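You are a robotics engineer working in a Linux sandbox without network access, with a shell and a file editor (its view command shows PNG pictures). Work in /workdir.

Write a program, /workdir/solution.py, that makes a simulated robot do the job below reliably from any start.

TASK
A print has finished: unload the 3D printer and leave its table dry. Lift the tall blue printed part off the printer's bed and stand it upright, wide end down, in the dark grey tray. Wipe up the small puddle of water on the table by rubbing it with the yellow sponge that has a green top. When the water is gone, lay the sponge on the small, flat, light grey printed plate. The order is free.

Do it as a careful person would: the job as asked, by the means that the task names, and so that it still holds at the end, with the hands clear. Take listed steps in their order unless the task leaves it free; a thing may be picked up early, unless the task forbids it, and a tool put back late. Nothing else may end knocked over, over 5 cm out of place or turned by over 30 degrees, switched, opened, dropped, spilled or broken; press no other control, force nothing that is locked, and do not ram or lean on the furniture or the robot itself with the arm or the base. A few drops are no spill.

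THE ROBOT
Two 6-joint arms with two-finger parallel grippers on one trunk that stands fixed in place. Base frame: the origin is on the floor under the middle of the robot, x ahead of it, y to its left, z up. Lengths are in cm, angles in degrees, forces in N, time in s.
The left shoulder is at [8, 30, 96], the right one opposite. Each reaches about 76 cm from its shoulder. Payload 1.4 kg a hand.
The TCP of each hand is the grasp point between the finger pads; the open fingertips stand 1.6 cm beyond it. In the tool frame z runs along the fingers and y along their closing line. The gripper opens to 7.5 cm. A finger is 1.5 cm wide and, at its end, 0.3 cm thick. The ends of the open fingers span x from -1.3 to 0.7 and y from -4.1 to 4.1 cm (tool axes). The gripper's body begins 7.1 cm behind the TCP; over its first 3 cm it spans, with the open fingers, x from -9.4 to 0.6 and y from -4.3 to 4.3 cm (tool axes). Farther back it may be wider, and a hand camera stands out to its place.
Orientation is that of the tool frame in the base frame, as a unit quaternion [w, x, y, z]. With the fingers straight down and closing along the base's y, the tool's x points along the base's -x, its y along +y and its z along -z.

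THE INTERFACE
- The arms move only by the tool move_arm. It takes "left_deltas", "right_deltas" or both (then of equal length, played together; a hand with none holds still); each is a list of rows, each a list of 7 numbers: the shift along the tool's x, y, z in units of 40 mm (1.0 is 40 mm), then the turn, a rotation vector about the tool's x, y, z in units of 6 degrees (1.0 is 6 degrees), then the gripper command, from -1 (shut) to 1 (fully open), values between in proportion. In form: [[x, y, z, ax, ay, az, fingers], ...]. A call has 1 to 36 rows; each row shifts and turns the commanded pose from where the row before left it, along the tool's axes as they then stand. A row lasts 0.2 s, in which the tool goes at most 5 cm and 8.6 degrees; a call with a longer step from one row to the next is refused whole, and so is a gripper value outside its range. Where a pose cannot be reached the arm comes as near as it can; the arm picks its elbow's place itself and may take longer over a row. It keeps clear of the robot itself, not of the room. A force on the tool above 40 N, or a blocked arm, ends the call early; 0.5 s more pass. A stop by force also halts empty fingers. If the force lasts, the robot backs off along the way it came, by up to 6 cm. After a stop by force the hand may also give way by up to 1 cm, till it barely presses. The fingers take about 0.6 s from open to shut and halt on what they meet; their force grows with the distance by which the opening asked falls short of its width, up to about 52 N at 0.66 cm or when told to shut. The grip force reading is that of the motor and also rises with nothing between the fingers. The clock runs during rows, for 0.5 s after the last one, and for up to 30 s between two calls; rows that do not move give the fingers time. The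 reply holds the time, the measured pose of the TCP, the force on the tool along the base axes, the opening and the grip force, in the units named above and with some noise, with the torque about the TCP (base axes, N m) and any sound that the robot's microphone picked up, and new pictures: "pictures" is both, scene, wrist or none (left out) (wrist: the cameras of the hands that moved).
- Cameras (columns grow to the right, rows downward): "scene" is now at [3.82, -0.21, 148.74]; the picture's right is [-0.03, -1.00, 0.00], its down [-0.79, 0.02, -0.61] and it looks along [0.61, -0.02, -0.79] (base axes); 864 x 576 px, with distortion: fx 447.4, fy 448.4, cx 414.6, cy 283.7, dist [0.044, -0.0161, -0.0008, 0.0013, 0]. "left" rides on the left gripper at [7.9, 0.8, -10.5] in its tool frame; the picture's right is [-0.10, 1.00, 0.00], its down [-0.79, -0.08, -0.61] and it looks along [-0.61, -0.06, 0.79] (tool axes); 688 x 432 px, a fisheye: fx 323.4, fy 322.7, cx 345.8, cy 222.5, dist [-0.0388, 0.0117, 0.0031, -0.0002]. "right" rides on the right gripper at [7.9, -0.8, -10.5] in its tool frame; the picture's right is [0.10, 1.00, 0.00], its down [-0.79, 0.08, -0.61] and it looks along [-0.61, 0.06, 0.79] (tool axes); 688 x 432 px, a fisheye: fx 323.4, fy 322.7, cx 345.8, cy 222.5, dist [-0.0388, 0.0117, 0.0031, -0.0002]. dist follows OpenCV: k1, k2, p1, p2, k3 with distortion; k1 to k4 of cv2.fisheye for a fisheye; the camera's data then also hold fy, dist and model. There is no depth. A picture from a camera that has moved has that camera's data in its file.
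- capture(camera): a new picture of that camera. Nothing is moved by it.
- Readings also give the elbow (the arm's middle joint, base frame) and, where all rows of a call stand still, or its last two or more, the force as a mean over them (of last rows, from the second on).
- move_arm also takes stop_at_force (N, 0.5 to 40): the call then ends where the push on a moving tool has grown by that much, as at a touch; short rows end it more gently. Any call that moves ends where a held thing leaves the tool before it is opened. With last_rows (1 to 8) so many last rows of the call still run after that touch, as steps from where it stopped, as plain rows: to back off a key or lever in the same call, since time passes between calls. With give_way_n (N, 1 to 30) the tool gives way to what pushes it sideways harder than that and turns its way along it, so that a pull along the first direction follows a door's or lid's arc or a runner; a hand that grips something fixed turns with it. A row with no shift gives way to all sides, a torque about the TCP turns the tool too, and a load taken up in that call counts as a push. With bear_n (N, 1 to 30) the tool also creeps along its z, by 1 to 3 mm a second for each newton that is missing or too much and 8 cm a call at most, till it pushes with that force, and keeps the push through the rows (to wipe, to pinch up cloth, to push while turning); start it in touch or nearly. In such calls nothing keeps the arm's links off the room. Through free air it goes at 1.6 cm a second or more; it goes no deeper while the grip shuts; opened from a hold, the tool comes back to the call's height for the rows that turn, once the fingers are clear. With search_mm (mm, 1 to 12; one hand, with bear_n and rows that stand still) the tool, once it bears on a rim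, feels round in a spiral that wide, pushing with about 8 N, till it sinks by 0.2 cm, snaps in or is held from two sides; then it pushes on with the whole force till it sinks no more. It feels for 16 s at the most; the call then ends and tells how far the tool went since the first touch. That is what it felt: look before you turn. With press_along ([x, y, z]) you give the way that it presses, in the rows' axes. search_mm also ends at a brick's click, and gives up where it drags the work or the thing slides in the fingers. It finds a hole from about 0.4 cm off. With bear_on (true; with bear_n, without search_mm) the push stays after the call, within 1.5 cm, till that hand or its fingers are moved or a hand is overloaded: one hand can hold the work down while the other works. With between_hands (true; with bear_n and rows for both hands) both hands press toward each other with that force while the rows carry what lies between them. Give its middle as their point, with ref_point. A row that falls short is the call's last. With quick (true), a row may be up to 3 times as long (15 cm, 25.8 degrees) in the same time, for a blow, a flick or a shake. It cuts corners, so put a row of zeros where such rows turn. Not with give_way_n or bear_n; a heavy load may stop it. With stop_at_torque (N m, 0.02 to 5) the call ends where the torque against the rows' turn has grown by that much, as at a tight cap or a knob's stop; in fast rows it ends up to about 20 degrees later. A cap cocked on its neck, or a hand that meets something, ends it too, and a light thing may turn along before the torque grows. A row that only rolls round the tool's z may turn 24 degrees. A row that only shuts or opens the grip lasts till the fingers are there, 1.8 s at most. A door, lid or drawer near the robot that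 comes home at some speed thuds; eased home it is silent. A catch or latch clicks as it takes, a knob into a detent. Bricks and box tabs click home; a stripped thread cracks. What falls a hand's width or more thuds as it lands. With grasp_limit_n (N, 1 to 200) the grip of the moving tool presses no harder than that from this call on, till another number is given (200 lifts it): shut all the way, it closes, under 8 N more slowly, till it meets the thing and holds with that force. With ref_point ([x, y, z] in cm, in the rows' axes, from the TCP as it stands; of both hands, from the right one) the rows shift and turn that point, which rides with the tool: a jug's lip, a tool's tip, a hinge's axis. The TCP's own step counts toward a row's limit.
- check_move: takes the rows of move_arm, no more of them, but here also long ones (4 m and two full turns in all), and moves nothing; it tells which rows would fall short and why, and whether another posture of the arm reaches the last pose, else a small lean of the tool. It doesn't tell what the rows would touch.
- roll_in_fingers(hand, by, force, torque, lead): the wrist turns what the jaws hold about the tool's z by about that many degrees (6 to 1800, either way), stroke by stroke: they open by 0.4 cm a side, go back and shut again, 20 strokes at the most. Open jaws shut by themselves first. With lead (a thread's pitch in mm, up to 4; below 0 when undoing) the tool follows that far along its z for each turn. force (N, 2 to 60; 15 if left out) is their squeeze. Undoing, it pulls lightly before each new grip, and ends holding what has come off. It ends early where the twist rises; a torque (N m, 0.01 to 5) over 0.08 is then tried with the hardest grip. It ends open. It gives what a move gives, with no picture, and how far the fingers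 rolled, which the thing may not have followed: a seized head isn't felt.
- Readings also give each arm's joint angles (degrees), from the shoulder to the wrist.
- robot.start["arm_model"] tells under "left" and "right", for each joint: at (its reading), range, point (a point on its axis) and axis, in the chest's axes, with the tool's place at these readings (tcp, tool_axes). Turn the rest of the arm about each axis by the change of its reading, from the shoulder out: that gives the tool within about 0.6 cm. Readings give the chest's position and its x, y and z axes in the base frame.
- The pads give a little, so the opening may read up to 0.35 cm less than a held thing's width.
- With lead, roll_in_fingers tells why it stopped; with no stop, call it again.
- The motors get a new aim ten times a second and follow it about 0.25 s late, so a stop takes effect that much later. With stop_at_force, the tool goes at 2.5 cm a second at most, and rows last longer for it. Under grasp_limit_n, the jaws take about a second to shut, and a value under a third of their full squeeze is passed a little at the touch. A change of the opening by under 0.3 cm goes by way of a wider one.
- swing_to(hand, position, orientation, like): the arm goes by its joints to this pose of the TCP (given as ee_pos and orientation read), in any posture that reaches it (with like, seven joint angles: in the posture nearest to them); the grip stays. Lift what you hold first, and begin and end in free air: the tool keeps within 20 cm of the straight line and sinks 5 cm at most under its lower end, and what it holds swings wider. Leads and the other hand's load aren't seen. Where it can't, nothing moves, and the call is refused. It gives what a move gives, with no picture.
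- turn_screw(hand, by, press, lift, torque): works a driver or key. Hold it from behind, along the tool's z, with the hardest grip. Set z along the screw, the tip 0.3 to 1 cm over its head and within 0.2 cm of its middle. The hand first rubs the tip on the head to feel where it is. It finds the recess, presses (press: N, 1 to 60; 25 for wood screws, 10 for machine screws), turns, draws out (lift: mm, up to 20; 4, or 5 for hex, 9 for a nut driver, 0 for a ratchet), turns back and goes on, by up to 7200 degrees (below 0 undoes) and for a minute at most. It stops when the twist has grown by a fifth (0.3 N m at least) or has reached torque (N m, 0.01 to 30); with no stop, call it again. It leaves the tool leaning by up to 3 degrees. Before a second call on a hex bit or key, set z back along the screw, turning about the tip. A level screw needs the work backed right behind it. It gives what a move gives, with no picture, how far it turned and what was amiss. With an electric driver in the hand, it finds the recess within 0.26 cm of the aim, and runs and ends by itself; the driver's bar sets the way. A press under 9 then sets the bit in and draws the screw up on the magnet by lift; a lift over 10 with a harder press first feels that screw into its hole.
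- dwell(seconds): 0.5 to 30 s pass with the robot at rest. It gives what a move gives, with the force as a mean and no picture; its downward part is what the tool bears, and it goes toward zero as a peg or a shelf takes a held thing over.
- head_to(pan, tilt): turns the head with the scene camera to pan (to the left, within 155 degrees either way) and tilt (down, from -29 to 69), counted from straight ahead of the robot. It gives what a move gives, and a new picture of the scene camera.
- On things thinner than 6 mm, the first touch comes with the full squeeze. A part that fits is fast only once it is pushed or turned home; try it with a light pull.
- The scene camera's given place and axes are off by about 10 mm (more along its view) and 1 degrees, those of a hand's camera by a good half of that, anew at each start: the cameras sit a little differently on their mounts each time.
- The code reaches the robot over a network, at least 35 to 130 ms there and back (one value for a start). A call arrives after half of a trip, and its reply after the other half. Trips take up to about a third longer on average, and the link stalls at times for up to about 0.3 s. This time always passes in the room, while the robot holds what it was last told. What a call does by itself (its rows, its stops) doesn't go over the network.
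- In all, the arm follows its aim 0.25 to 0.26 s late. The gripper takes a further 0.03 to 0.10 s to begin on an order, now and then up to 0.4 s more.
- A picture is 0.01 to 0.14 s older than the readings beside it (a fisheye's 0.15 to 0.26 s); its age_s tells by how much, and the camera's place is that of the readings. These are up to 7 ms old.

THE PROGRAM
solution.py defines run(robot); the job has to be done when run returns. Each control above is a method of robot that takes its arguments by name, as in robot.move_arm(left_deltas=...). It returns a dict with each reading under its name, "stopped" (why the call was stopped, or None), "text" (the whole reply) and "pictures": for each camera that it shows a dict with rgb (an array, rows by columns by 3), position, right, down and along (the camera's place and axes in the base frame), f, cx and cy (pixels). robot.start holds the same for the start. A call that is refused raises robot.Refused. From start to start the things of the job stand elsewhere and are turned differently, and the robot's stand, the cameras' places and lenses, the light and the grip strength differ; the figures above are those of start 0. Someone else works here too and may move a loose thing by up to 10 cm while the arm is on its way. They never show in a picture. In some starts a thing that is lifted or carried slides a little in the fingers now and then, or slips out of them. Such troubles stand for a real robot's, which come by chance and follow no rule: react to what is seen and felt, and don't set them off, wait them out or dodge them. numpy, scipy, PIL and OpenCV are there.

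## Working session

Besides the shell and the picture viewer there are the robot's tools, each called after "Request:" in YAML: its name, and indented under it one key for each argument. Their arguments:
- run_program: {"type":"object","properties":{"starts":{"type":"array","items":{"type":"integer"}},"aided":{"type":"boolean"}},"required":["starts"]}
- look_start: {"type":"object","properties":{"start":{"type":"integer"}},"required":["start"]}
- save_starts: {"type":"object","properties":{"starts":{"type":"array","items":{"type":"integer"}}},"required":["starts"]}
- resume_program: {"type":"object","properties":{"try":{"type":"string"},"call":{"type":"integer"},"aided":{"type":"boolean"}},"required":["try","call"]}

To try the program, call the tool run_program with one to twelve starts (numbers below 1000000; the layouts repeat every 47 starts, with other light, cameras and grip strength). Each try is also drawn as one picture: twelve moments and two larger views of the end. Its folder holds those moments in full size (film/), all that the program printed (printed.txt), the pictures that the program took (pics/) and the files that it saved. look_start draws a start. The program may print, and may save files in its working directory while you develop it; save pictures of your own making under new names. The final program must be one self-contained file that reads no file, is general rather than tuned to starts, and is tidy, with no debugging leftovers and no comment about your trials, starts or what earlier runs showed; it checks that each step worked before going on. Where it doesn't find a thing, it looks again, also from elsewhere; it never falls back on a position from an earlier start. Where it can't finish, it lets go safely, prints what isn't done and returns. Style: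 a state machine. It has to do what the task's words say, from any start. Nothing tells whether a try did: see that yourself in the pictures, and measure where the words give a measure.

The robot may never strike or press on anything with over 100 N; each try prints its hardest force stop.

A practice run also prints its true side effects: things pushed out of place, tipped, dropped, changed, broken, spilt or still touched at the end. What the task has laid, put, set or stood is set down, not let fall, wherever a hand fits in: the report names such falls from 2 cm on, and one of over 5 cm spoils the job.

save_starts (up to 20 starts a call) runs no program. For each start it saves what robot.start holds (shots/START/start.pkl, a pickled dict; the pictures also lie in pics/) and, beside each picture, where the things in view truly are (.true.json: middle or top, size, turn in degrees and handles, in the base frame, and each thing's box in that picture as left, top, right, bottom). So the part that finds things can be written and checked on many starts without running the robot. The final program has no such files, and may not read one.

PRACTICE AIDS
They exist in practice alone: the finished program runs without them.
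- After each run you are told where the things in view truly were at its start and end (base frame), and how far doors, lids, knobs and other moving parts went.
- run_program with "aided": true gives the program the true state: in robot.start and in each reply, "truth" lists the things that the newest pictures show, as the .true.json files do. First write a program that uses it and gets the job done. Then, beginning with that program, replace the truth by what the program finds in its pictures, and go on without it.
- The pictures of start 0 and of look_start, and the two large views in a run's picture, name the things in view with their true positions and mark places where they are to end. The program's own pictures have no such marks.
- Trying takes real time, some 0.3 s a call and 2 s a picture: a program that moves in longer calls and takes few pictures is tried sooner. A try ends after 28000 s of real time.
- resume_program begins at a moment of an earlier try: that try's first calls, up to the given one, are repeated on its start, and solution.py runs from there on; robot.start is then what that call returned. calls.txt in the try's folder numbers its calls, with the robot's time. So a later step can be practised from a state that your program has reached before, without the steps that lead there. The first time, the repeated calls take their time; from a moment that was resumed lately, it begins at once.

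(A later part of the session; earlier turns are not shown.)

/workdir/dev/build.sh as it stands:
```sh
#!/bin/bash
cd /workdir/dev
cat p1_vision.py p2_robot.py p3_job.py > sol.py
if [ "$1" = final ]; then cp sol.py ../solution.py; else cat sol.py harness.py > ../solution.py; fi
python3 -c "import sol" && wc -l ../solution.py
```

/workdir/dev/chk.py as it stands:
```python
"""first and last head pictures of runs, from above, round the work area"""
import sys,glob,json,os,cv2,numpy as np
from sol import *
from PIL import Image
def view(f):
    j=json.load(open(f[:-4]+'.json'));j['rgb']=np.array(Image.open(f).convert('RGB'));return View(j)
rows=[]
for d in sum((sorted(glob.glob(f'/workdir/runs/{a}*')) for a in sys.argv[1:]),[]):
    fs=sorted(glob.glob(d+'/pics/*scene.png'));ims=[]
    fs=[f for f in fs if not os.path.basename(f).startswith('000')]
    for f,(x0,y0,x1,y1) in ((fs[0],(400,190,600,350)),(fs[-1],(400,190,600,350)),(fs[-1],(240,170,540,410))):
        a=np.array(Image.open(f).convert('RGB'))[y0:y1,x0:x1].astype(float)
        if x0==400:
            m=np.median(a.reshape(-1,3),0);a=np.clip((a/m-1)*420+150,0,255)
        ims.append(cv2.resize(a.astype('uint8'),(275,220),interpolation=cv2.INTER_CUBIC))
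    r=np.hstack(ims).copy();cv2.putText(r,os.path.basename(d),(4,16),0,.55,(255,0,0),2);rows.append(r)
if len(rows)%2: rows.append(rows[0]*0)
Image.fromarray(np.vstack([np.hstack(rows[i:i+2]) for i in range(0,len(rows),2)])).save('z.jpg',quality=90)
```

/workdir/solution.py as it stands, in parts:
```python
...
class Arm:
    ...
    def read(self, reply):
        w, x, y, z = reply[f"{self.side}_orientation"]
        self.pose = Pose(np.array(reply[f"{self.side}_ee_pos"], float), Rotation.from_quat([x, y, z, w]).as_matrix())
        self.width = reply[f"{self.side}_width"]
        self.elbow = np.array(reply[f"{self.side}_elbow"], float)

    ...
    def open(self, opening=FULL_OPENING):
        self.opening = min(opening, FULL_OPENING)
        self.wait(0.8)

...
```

```bash
cd /workdir/dev; ls ../runs | tail -5; python3 chk.py 041_; cat ../runs/041_start371162/trace.txt | cut -c1-200 | head -60
```

```text
040_start703206
041_start3
041_start371162
041_start399979
041_start703206
== PREPARE
  #1 t=2.2 l n=8 d=13.5 at=[ 30.46  29.92 101.66] hd=-1 lean=-0.3 w=7.5 F=[-1.1, 0.3, -2.3]  
  #2 t=3.2 l n=2 d=1.4 at=[ 30.25  30.01 103.29] hd=-0 lean=12.4 w=7.5 F=[-1.6, 0.0, -0.4]  
  #3 t=4.0 l n=1 d=0.0 at=[ 30.26  30.06 103.31] hd=0 lean=12.4 w=7.5 F=[1.9, -0.6, 2.5] PIC 
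  #4 t=5.4 l n=4 d=10.0 at=[ 28.69  39.97 102.95] hd=0 lean=12.2 w=7.5 F=[-3.5, -2.7, -3.3]  
  #5 t=6.2 l n=1 d=0.0 at=[ 28.69  39.99 102.94] hd=0 lean=12.2 w=7.5 F=[-3.1, -2.7, -2.9] PIC 
  #6 t=8.4 r n=8 d=13.6 at=[ 30.67 -30.02 101.71] hd=0 lean=0.1 w=7.5 F=[-2.8, 0.5, -4.6]  
  #7 t=9.4 r n=2 d=1.5 at=[ 30.06 -29.96 103.28] hd=0 lean=12.0 w=7.5 F=[1.9, 1.3, 0.6]  
  #8 t=10.2 r n=1 d=0.0 at=[ 30.06 -29.96 103.28] hd=0 lean=12.0 w=7.5 F=[2.0, 0.6, 0.8] PIC 
  #9 t=11.6 r n=4 d=10.1 at=[ 28.82 -39.99 103.08] hd=-0 lean=12.3 w=7.5 F=[-3.1, 2.8, -3.8]  
  #10 t=12.4 r n=1 d=0.0 at=[ 28.82 -39.99 103.09] hd=-1 lean=12.3 w=7.5 F=[-1.7, 1.9, -2.4] PIC 
    corr [array([-0.03, -0.35, -0.66]), array([-0.62,  0.18, -0.24])]
== SURVEY
  #11 t=14.9 l n=9 d=17.0 at=[ 21.26  55.61 102.94] hd=59 lean=19.6 w=7.5 F=[-2.0, -6.3, -5.1]  
  #12 t=17.4 r n=9 d=17.0 at=[ 21.07 -55.87 102.79] hd=-59 lean=19.4 w=7.5 F=[-2.5, 4.7, -3.9]  
  #13 t=18.6 head_to {'pan': 0, 'tilt': 47}
    fit blue part head: mid [ 85.47  25.07 105.8 ] yaw 0 tilt [0. 0.] agr 0.80/1.00
    fit sponge head: mid [ 59.67 -44.13  91.6 ] yaw -179 tilt [-0. -0.] agr 0.91/1.00
    fit tray head: mid [69.07  2.6  91.4 ] yaw 103 tilt [-0.  0.] agr 0.86/1.00
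    fit plate head: mid [54.23 -4.24 90.7 ] yaw 92 tilt [0. 0.] agr 0.93/1.00
    water (array([ 60.02, -19.1 ,  90.  ]), 23.125) ['the blue part does not stand in the tray', 'the table is still wet', 'the sponge does not lie on the plate'] headcorr [0. 0. 0.] [0. 0. 0.]
== APPROACH_PART
  #14 t=21.9 l n=9 d=24.9 at=[ 34.32  33.47 102.93] hd=1 lean=39.6 w=7.5 F=[3.9, -0.8, 3.6]  
  #15 t=24.8 l n=11 d=31.4 at=[ 64.58  26.65 110.1 ] hd=-4 lean=87.7 w=7.5 F=[-7.4, 0.6, -1.1]  
  #16 t=25.6 l n=1 d=0.0 at=[ 64.58  26.63 110.12] hd=-4 lean=87.8 w=7.5 F=[-5.4, 0.3, -0.8] PIC 
    fit blue part hand: mid [ 81.32  23.61 105.62] yaw 0 tilt [-4.  -0.8] agr 0.85/0.83
  #17 t=28.6 l n=11 d=8.6 at=[ 73.22  24.52 109.84] hd=-5 lean=99.4 w=7.5 F=[-8.2, 0.7, -2.9]  
  #18 t=29.5 l n=1 d=0.0 at=[ 73.2   24.44 109.88] hd=-5 lean=99.4 w=7.5 F=[-4.7, 0.3, -0.3] PIC 
    fit blue part hand: mid [ 81.14  23.26 105.56] yaw -0 tilt [-3.4  1.6] agr 0.88/1.00
  #19 t=31.7 l n=7 d=4.8 at=[ 77.92  23.74 110.47] hd=-5 lean=100.8 w=7.5 F=[-14.2, -0.3, -1.4]  
  #20 t=32.5 l n=1 d=0.0 at=[ 77.91  23.73 110.51] hd=-5 lean=100.8 w=7.5 F=[-7.6, 0.9, -0.5] PIC 
    fit blue part hand: mid [ 81.26  23.09 105.65] yaw -0 tilt [-3.7  0.6] agr 0.78/1.00
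== GRASP_PART
  #21 t=35.5 l n=11 d=3.2 at=[ 81.1   23.45 109.97] hd=-5 lean=100.0 w=7.5 F=[-14.8, 1.2, -2.1]  
  #22 t=37.3 l n=6 d=0.0 at=[ 81.1   23.44 110.  ] hd=-5 lean=100.1 w=7.5 F=[-8.8, 0.8, -0.4]  
  #23 t=38.1 l n=1 d=0.0 at=[ 81.1   23.44 110.01] hd=-5 lean=100.1 w=7.5 F=[-9.2, 0.9, -0.1] PIC 
    fit blue part hand: mid [ 81.11  23.15 105.53] yaw -0 tilt [-3.4  1.8] agr 0.86/0.91
  #24 t=41.0 l n=8 d=0.0 at=[ 81.15  23.44 110.09] hd=-5 lean=100.5 w=3.1 F=[-0.4, -0.1, 1.0]  
    held at [11.16 -0.72 -2.13] lean 101.6
== LIFT_PART
  #25 t=43.3 l n=8 d=6.1 at=[ 80.4   23.47 112.53] hd=-5 lean=100.9 w=3.1 F=[16.2, -1.5, 0.1]  
  #26 t=45.1 l n=6 d=0.0 at=[ 80.4   23.44 112.51] hd=-5 lean=100.9 w=3.1 F=[6.7, -0.9, -0.8]  
  #27 t=45.9 l n=1 d=0.0 at=[ 80.4   23.44 112.51] hd=-5 lean=100.9 w=3.1 F=[7.6, -0.2, -0.3] PIC 
    fit blue part hand: mid [ 80.46  23.19 108.08] yaw -0 tilt [-1.  2.] agr 0.95/0.81
  #28 t=48.0 l n=7 d=5.2 at=[ 78.96  23.61 117.38] hd=-5 lean=104.7 w=3.09 F=[14.2, -0.8, 1.1]  
  #29 t=49.8 l n=6 d=0.0 at=[ 78.9   23.59 117.55] hd=-5 lean=105.0 w=3.09 F=[8.7, -0.6, -0.3]  
  #30 t=50.5 l n=1 d=0.0 at=[ 78.9   23.59 117.56] hd=-5 lean=105.0 w=3.09 F=[8.2, -0.3, 1.3] PIC 
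    fit blue part hand: mid [ 79.08  23.35 113.01] yaw -0 tilt [-2.  -3.1] agr 0.93/0.80
  #31 t=53.2 l n=10 d=1.8 at=[ 77.32  23.73 118.71] hd=-5 lean=105.0 w=3.09 F=[9.7, -1.3, 0.7]  
  #32 t=55.1 l n=6 d=0.0 at=[ 77.32  23.73 118.7 ] hd=-5 lean=105.0 w=3.09 F=[9.4, -0.5, 0.7]  
  #33 t=58.5 l n=14 d=10.2 at=[ 67.08  24.6  119.71] hd=-5 lean=105.5 w=3.09 F=[5.9, -0.7, 0.4]  
    held at [11.2  -0.41 -2.39] lean 101.8
== SET_PART
  #34 t=59.3 l n=1 d=0.0 at=[ 67.08  24.6  119.69] hd=-5 lean=105.5 w=3.09 F=[5.8, 0.4, 0.7] PIC 
    fit blue part hand: mid [ 67.46  24.34 115.37] yaw -0 tilt [-1.6 -3.7] agr 0.88/0.80
  #35 t=60.5 head_to {'pan': 0, 'tilt': 47}
    fit foot of the blue part head: mid [ 71.58  26.27 109.36] yaw -0 tilt [-1.6 -3.7] agr 0.81/0.67
    fit tray head: mid [66.68  1.97 91.4 ] yaw 103 tilt [-0.  0.] agr 0.82/1.00
  #36 t=62.9 l n=7 d=10.9 at=[ 67.04  24.65 110.4 ] hd=-5 lean=106.9 w=3.09 F=[-3.2, 0.8, 3.1]  
  #37 t=66.3 l n=14 d=20.8 at=[ 67.6    3.46 107.75] hd=-52 lean=85.3 w=3.09 F=[0.1, 0.1, -0.8]  
```

View /workdir/dev/z.jpg

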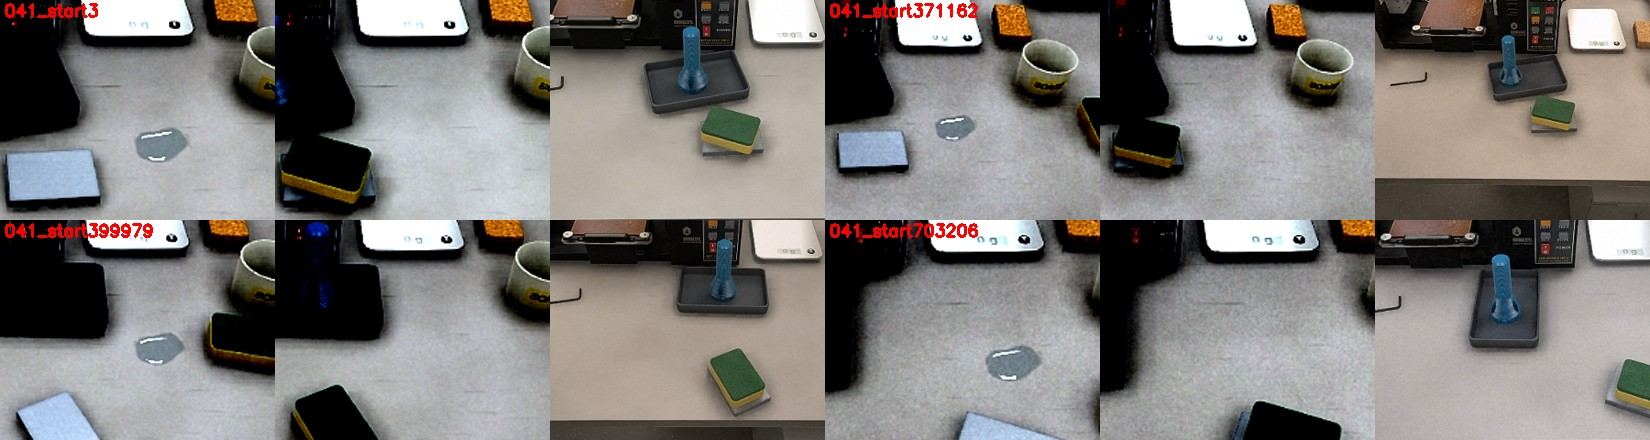

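```bash
cd /workdir/dev; ./build.sh final; cd ..; awk 'length>120{print FILENAME": "FNR": "length}' solution.py; python3 -m pyflakes solution.py 2>&1 | head; python3 - <<'EOF'
import ast,re
s=open('/workdir/solution.py').read();t=ast.parse(s)
names=set()
for n in ast.walk(t):
    if isinstance(n,(ast.FunctionDef,ast.ClassDef)): names.add(n.name)
for n in t.body:
    if isinstance(n,ast.Assign):
        for x in ast.walk(n.targets[0]):
            if isinstance(x,ast.Name): names.add(x.id)
print([n for n in names if len(re.findall(r'\b'+n+r'\b',s))<2 and n.upper() not in s])
print(re.findall(r'.*(?:open\(|truth|start \d|trial|debug|pickle|import os).*',s))
EOF
sed -n 90,243p solution.py
```

```text
1481 ../solution.py
python3.13: No module named pyflakes
['__matmul__']
['    def open(self, opening=FULL_OPENING):', '        self.open(self.width + 1.0)', '        self.open()', '            arm.open()', '        arm.open(0.5)', '        arm.open()', '            arm.open()', '                arm.open()']

def bearing(v):
    return float(np.degrees(np.arctan2(v[1], v[0])))


def towards(heading):
    return turn(UP * heading)[:, 0]


def wrap(angle, period=360.0):
    return (angle + period / 2) % period - period / 2


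def flat_distance(a, b):
    return float(np.hypot(a[0] - b[0], a[1] - b[1]))


def at_height(point, z):
    return np.array([point[0], point[1], z])


def swing(a, b):
    """The least rotation that takes the direction a to b."""
    return Rotation.align_vectors([b], [a])[0].as_matrix()


def tool_axes(heading, lean):
    """Fingers down at lean 0 and level at lean 90, closing level, the camera on the lower side."""
    return turn(UP * heading) @ turn([0, -lean, 0]) @ np.diag([-1.0, 1.0, -1.0])


@dataclass(frozen=True, eq=False)
class Pose:
    """A tool's pose, or a thing's with its origin in the middle of its underside."""
    at: np.ndarray
    axes: np.ndarray

    @staticmethod
    def upright(at, yaw=0.0):
        return Pose(np.asarray(at, float), turn(UP * yaw))

    @property
    def yaw(self):
        return bearing(self.axes[:, 0])

    @property
    def tilt(self):
        return arccos(self.axes[2, 2])

    def place(self, points):
        return np.asarray(points) @ self.axes.T + self.at

    def local(self, points):
        return (np.asarray(points) - self.at) @ self.axes

    def shifted(self, by):
        return Pose(self.at + by, self.axes)

    def inverse(self):
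        return Pose(-self.at @ self.axes, self.axes.T)

    def __matmul__(self, other):
        return Pose(self.place(other.at), self.axes @ other.axes)

    @staticmethod
    def step(values):
        """From a shift and a rotation vector."""
        return Pose(np.asarray(values[:3], float), turn(values[3:]))


NO_STEP = Pose.step(np.zeros(6))


# ---------------------------------------------------------------- the things' shapes and colours

def ring(length, width, corner, z):
    """Points round a rectangle with round corners; a circle when the corners take up all of it."""
    angle = np.radians(np.arange(5, 360, 10))
    c, s = np.cos(angle), np.sin(angle)
    return np.column_stack([np.sign(c) * (length / 2 - corner) + corner * c,
                            np.sign(s) * (width / 2 - corner) + corner * s, np.full(len(c), z)])


def slab(length, width, height, corner):
    return np.vstack([ring(length, width, corner, z) for z in (0, height)])


def lathe(*profile):
    return np.vstack([ring(2 * r, 2 * r, r, z) for r, z in profile])


def ramp(value, low, high):
    return np.clip((value - low) / (high - low), 0, 1).astype(np.float32)


def part_colour(view):
    r, g, b = cv2.split(view.balanced)
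    blue = ramp((np.minimum(b, 1.35 * g) - r - 2) / (b + r + 8), 0.07, 0.21) * ramp((b + 4) / (g + 4), 0.85, 1.0)
    return cv2.morphologyEx(blue, cv2.MORPH_CLOSE, np.ones((7, 3) if view.fisheye else (1, 1)))


def green_colour(view):
    r, g, b = cv2.split(view.tone)
    return ramp(g - np.maximum(r, b), 0.03, 0.11 if view.fisheye else 0.2)


def sponge_colour(view):
    r, g, b = cv2.split(view.tone)
    return np.maximum(ramp(np.minimum(r, g) - b, 0.15, 0.55) * ramp(g - r, -0.4, -0.25), green_colour(view))


def tray_colour(view):
    return ramp(view.blueness, 0.0, 0.1) * ramp(-view.lightness, 0.3, 0.6) * ramp(view.lightness, -2.4, -1.9)


def plate_colour(view):
    return ramp(view.blueness, 0.02, 0.08 if view.fisheye else 0.09) * ramp(view.lightness, -0.55, -0.2)


@dataclass(frozen=True, eq=False)
class Shape:
    name: str
    size: tuple     # length, width, height
    pieces: tuple   # the corners of the convex pieces that have its colour
    colour: object  # view -> how well each pixel matches, 0 to 1

    @property
    def middle(self):
        return self.size[2] / 2 * UP

    def edges(self, spacing=0.7):
        """Points along the upper edges of the box round it."""
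        length, width, height = self.size
        corners = np.array([[-1, -1], [1, -1], [1, 1], [-1, 1], [-1, -1]]) * [length / 2, width / 2]
        sides = [np.linspace(a, b, int(np.linalg.norm(b - a) / spacing) + 2) for a, b in zip(corners, corners[1:])]
        return np.insert(np.vstack(sides), 2, height, axis=1)


PART = Shape("blue part", (6.3, 6.3, 13.8),
             (lathe((3.15, 0), (3.15, 1.2), (STEM_RADIUS, 5.5)), lathe((STEM_RADIUS, 5.0), (STEM_RADIUS, 13.8))),
             part_colour)
FOOT = Shape("foot of the blue part", (6.3, 6.3, 1.2), PART.pieces[:1], part_colour)
SPONGE = Shape("sponge", (9.0, 6.0, 3.2), (slab(9.0, 6.0, 3.2, 0.8),), sponge_colour)
TRAY = Shape("tray", (20.0, 13.0, 2.8), (slab(20.0, 13.0, 2.8, 1.2),), tray_colour)
PLATE = Shape("plate", (11.0, 7.5, 1.4), (ring(11.0, 7.5, 0.2, 1.4),), plate_colour)
ON_EDGE = Pose.step([0.0, SPONGE.size[2] / 2, SPONGE.size[1] / 2, 90.0, 0.0, 0.0])
TURNED_OVER = Pose.step([0.0, 0.0, SPONGE.size[2], 180.0, 0.0, 0.0])
BED_EDGE = slab(2.0, 12.0, 4.0, 0.1) + [-5.0, 0.0, -2.7]    # with its clip, as it lies from the part on the bed


# ---------------------------------------------------------------- pictures

class View:
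    """A picture with its camera model, and its colours as logarithms of their ratio to the table's."""
```

```bash
cd /workdir; sed -n 317,590p solution.py
```

```text
                             for ahead in (0, 0.05)])
        return outlines

    def silhouette(self, pieces, pose):
        mask = np.zeros_like(self.clear)
        for points, _ in self.outline(pieces, pose, 0.2):
            cv2.fillPoly(mask, [np.round(self.project(pose.place(points))).astype(np.int32)], 1)
        return mask

    def hide(self, mask, margin):
        self.clear[grow(mask, margin) > 0] = 0

    def hide_balls(self, balls):
        for middle, radius in balls:
            depth = self.pose.local(middle)[2]
            pixel = self.project(middle)
            if depth > 2 * radius and np.abs(pixel).max() < 3000:
                size = self.focal[0] * radius * np.linalg.norm(middle - self.pose.at) / depth ** 2
                cv2.circle(self.clear, tuple(int(v) for v in pixel), int(size), 0, -1)


def light_colour(colours):
    light = colours.sum(axis=1)
    return np.median(colours[light >= 0.7 * np.percentile(light, 80)], axis=0) + 1e-3


def pick(image, pixels):
    pixels = np.clip(pixels, -1e4, 1e4).astype(np.float32)
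    return cv2.remap(image, pixels[..., 0], pixels[..., 1], cv2.INTER_LINEAR)


def grow(mask, pixels):
    return cv2.dilate(mask.astype(np.uint8), cv2.getStructuringElement(cv2.MORPH_ELLIPSE, (2 * pixels + 1,) * 2))


def opened(mask, size):
    return cv2.morphologyEx(mask.astype(np.uint8), cv2.MORPH_OPEN, np.ones((size, size)))


def closed(mask, size):
    return cv2.morphologyEx(mask.astype(np.uint8), cv2.MORPH_CLOSE, np.ones((size, size)))


def within(area, point):
    return area[0] < point[0] < area[1] and area[2] < point[1] < area[3]


def grid(area, z, cell=CELL):
    x, y = np.meshgrid(np.arange(area[0], area[1], cell), np.arange(area[2], area[3], cell), indexing="ij")
    return np.stack([x, y, np.full_like(x, z)], axis=-1)


def patches(mask, least):
    """The connected patches of a mask that have at least so many cells, the largest first."""
    _, labels, stats, _ = cv2.connectedComponentsWithStats(mask.astype(np.uint8))
    areas = stats[1:, cv2.CC_STAT_AREA]
    return [labels == k + 1 for k in np.argsort(-areas)[:12] if areas[k] >= least]


# ---------------------------------------------------------------- finding things

def edge_offsets(view, colour, pixels, outward, search):
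    """How far outward of each pixel the colour ends, and whether it clearly does so there."""
    steps = np.arange(-search - 5, search + 6)
    lines = pixels[:, None] + outward[:, None] * steps[:, None]
    drop = cv2.filter2D(pick(colour, lines), -1, np.array([[1, 2, 2, 0, -2, -2, -1]], np.float32) / 5)
    drop *= cv2.erode(pick(view.clear, lines), np.ones((1, 7), np.uint8))
    each = np.arange(len(pixels))
    rough = 5 + np.argmax((drop * np.exp(-0.5 * (steps / (1.5 * search)) ** 2))[:, 5:-5], axis=1)
    slope = np.linalg.norm(np.gradient(pick(view.rgb, lines), axis=1), axis=2)
    near = np.abs(np.arange(len(steps)) - rough[:, None]) <= 3
    sharp = np.argmax(slope * near, axis=1)
    before, peak, after = (slope[each, sharp + k] for k in (-1, 0, 1))
    between = np.clip(0.5 * (after - before) / np.maximum(2 * peak - before - after, 1e-6), -0.5, 0.5)
    return steps[sharp] + between, drop[each, rough] > 0.3


def fit_outline(view, shape, colour, guess, slack, reach, frame=None):
    """Moves a shape from a guessed pose till its outline lies on the edges of its colour.

    slack: how far the guess may be off along and about the axes of the frame, which are the base's
    through the shape's middle unless given; reach: how far in pixels.
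    """
    slack = np.maximum(slack, 1e-3)
    frame = frame or Pose.upright(guess.place(shape.middle))
    held = frame.inverse() @ guess

    def posed(x):
        return frame @ Pose.step(x * slack) @ held

    def misfit(x):
        gaps = ((view.project(posed(x).place(points)) - targets) * outward).sum(axis=1)
        soft = max(1.0, search / 4)
        return np.r_[0.8 * np.sign(gaps) * soft * np.sqrt(np.log1p((gaps / soft) ** 2)), x]

    x = np.zeros(6)
    for search in (reach, reach, reach * 2 // 3, reach // 3 + 1, 3, 3):
        pose = posed(x)
        points, onward = (np.vstack(v) for v in zip(*view.outline(shape.pieces, pose)))
        pixels = view.project(pose.place(points))
        outward = unit(view.project(pose.place(onward)) - pixels + 1e-9)[:, ::-1] * [1, -1]
        offsets, use = edge_offsets(view, colour, pixels, outward, search)
        use &= pick(view.silhouette(shape.pieces, pose), (pixels + 3 * outward)[None])[0] == 0
        if use.sum() < 12:
            return None
        points, outward, targets = points[use], outward[use], (pixels + outward * offsets[:, None])[use]
        x = least_squares(misfit, x, method="lm", max_nfev=80).x
    return posed(x)


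def agreement(view, shape, colour, pose):
    """How much more of the colour lies in the shape than round it, and the share of it in sight."""
    inside = view.silhouette(shape.pieces, pose)
    margin = max(3, int(0.15 * np.sqrt(inside.sum())))
    around = (grow(inside, margin) > inside) & (view.clear > 0)
    seen = (inside > 0) & (view.clear > 0)
    if min(seen.sum(), around.sum()) < 20:
        return 0.0, 0.0
    return float(colour[seen].mean() - colour[around].mean()), float(seen.sum() / inside.sum())


def best_fit(view, shape, colour, guesses, slack, reach, frame=None, least=0.55):
    """The pose that agrees best with the picture, from any of the guesses; None if none agrees."""
    best, best_score = None, least
    for guess in guesses:
        pose = fit_outline(view, shape, colour, guess, np.asarray(slack, float), reach, frame)
        if pose is not None:
            score, share = agreement(view, shape, colour, pose)
            if score > best_score and share > 0.3:
                best, best_score = pose, score
    return best


def snapped(view, shape, colour, pose, radius):
    """The pose shifted on its level, by about that radius at most, to where it covers most of the colour."""
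    middle = pose.place(shape.middle)
    inside = view.silhouette(shape.pieces, pose)
    left, top, width, height = cv2.boundingRect(inside)
    if not width:
        return pose
    cover = cv2.filter2D((2 * colour - 1) * view.clear, -1, inside[top:top + height, left:left + width],
                         anchor=(0, 0), borderType=cv2.BORDER_CONSTANT)
    shifts = np.stack(np.indices(cover.shape)[::-1], axis=-1) - [left, top]
    near = np.linalg.norm(shifts, axis=-1) < radius * view.focal[0] / np.linalg.norm(middle - view.pose.at)
    return pose.shifted(view.on_level(view.project(middle) + shifts[near][cover[near].argmax()], middle[2]) - middle)


def find_flat(view, shape, expected=None, stance=NO_STEP):
    """The pose of the tray, the plate or the sponge in a picture of the table."""
    length, width, height = shape.size
    colour = shape.colour(view)
    points = grid(WORK_AREA, TABLE_Z + (height if shape is PLATE else stance.place(shape.middle)[2]))
    mask = view.sample(colour * view.clear, points) > 0.5
    mask = opened(closed(mask, 3) | (closed(mask, 41) > view.sample(view.clear, points)), 7)
    green = view.sample(green_colour(view), points)
    guesses, joined = [expected] if expected else [], []
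    for patch in patches(mask, 0.4 * length * width / CELL ** 2):
        share = patch.sum() * CELL ** 2 / (length * width)
        if share > 2.6 or (shape is SPONGE and green[patch].mean() < 0.03):
            continue
        middle, _, yaw = cv2.minAreaRect(points[patch][:, :2].astype(np.float32))
        poses = [Pose.upright([*middle, TABLE_Z], yaw + extra) @ stance for extra in range(0, 180, 15)]
        guesses += poses[::6 if stance is NO_STEP else 3]
        if share > 1.2:     # it may touch something of its own colour
            joined += poses

    def fit(poses):
        least = 0.55 if shape is not PLATE else 0.78 if view.fisheye else 0.63
        return best_fit(view, shape, colour, poses, (3, 3, 0, 0, 0, 20), 7, least=least)

    return fit(guesses) or fit([snapped(view, shape, colour, pose, length / 2) for pose in joined])


def find_sponge(view):
    """The pose of the sponge in a picture of the table, lying flat or standing on a long edge."""
    colour, green = SPONGE.colour(view), green_colour(view)

    def green_top(pose):
        return view.sample(green, pose.place(SPONGE.edges() * [0.8, 0.7, 1])[None]).mean()

    flat = find_flat(view, SPONGE)
    if flat and green_top(flat) > 0.8:
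        return flat
    poses = filter(None, (flat, find_flat(view, SPONGE, stance=ON_EDGE)))
    pose = max(poses, key=lambda p: agreement(view, SPONGE, colour, p)[0], default=None)
    return max((pose, pose @ TURNED_OVER), key=green_top) if pose and pose.tilt > 45 else pose


def levelled(seen, hand):
    """A measured pose turned upright about the hand, whose readings are off by some degrees."""
    righting = rotvec(swing(seen.axes[:, 2], UP))
    righting *= min(1.0, 7.0 / (np.linalg.norm(righting) + 1e-6))
    return Pose.upright(hand.at + turn(righting) @ (seen.at - hand.at), seen.yaw)


def measure_flat(view, shape, expected, hand):
    """The pose of the plate or the sponge in a hand camera's picture."""
    colour = shape.colour(view)
    guesses = [expected] + [snapped(view, shape, colour, expected, radius) for radius in (3, 10)]
    seen = best_fit(view, shape, colour, guesses, (3, 3, 1.2, 4, 4, 12), 24, least=0.78)
    return levelled(seen, hand) if seen and seen.tilt < 20 else None


def find_foot(view, expected):
    """The pose of the part's foot in the head camera's picture, while the hand hides the stem."""
    colour = FOOT.colour(view)
    guess = snapped(view, FOOT, colour, expected, 5)
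    view.hide_balls([(guess.place([0, 0, 7]), 4.0)])
    return best_fit(view, FOOT, colour, [guess], (3, 3, 0, 0, 0, 0), 6, least=0.63)


def on_bed(part):
    return part.at[2] > BED_Z - 4.5


def find_part(view):
    """The pose of the blue part in a picture of the table; beyond the free table it stands on the bed."""
    colour = PART.colour(view)
    guesses = []
    for patch in patches(closed((colour > 0.5) * view.clear, 3), 200):
        middle = np.argwhere(patch)[:, ::-1].mean(axis=0)
        base = BED_Z if view.on_level(middle, TABLE_Z + PART_MIDDLE)[0] > FREE_TABLE_END else TABLE_Z
        guesses.append(Pose.upright(at_height(view.on_level(middle, base + PART_MIDDLE), base)))
    guesses = [guess for guess in guesses if within(WORK_AREA, guess.at)]
    return best_fit(view, PART, colour, guesses, (3, 3, 0, 0, 0, 0), 6)


def measure_part(view, expected):
    """The pose of the standing part in a hand camera's picture, which shows it upside down."""
    if on_bed(expected):
        view.hide(view.silhouette([BED_EDGE], expected), 3)
    colour = PART.colour(view)
    top = expected.place([0, 0, PART.size[2]])
    distance = np.linalg.norm(top - view.pose.at)
    guesses = [expected]
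    for patch in patches(opened(colour > 0.5, 7), 1500)[:2]:
        rows, columns = np.nonzero(patch)
        end = [columns[rows > rows.max() - 15].mean(), rows.max() - 0.5 * view.focal[0] * STEM_RADIUS / distance]
        guesses.append(expected.shifted(view.pose.at + distance * view.ray(end) - top))
    return best_fit(view, PART, colour, guesses, (3, 3, 3, 5, 5, 0), 24)


def measure_held(view, shape, hand, held):
    """The pose of the thing in the hand, in its camera's picture. The part may have swung between the pads."""
    colour = shape.colour(view)
    if shape is SPONGE:
        return best_fit(view, shape, colour, [hand @ held], (1.0, 0.3, 1.0, 0, 0, 0), 24, hand)
    for swings, least in (((0,), 0.82), (range(-20, 71, 10), 0.72)):
        guesses = [hand @ Pose.step([0, 0, 0, 0, -angle, 0]) @ held for angle in swings]
        pose = best_fit(view, shape, colour, guesses, (1.5, 0.2, 0.4, 2, 4, 2), 24, hand, least)
        if pose:
            return pose
    return None


def camera_correction(view, tool, lightness):
    """How far a hand camera sits from its given place, as the open fingertips show."""
    dark = opened(lightness < -0.6, 2)
    tips = tool.place([FINGERTIP, FINGERTIP * [1, -1, 1]])
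    found = []
    for column, row in view.project(tips).astype(int):
        top, left = row - 60, column - 50
        fingers = [p for p in patches(dark[top:row + 70, left:column + 50], 200) if p[-1].any()]
        if not fingers or fingers[0][0].any():
            return None
        rows, columns = np.nonzero(fingers[0])
        found.append([left + columns[rows <= rows.min() + 2].mean() - 0.5, top + rows.min() - 1.0])
    fit = least_squares(lambda shift: (view.project(tips - view.pose.axes @ shift) - found).ravel(), np.zeros(3))
    return Pose(fit.x, np.eye(3)) if np.abs(fit.fun).max() < 3 and np.linalg.norm(fit.x) < 2.5 else None


def excess(values, trusted, size):
    """How far values lie above the median of their neighbours, of which those not trusted count as zero."""
    coded = np.where(trusted, np.clip(128 + 250 * values, 0, 255), 128).astype(np.uint8)
```

```bash
cd /workdir; cp solution.py dev/final_v3.py; md5sum solution.py dev/sol.py; tail -3 solution.py
```

```text
075e1e84cea3e52a1ed52301c2b0fb54  solution.py
075e1e84cea3e52a1ed52301c2b0fb54  dev/sol.py

def run(robot):
    Job(robot).run()
```

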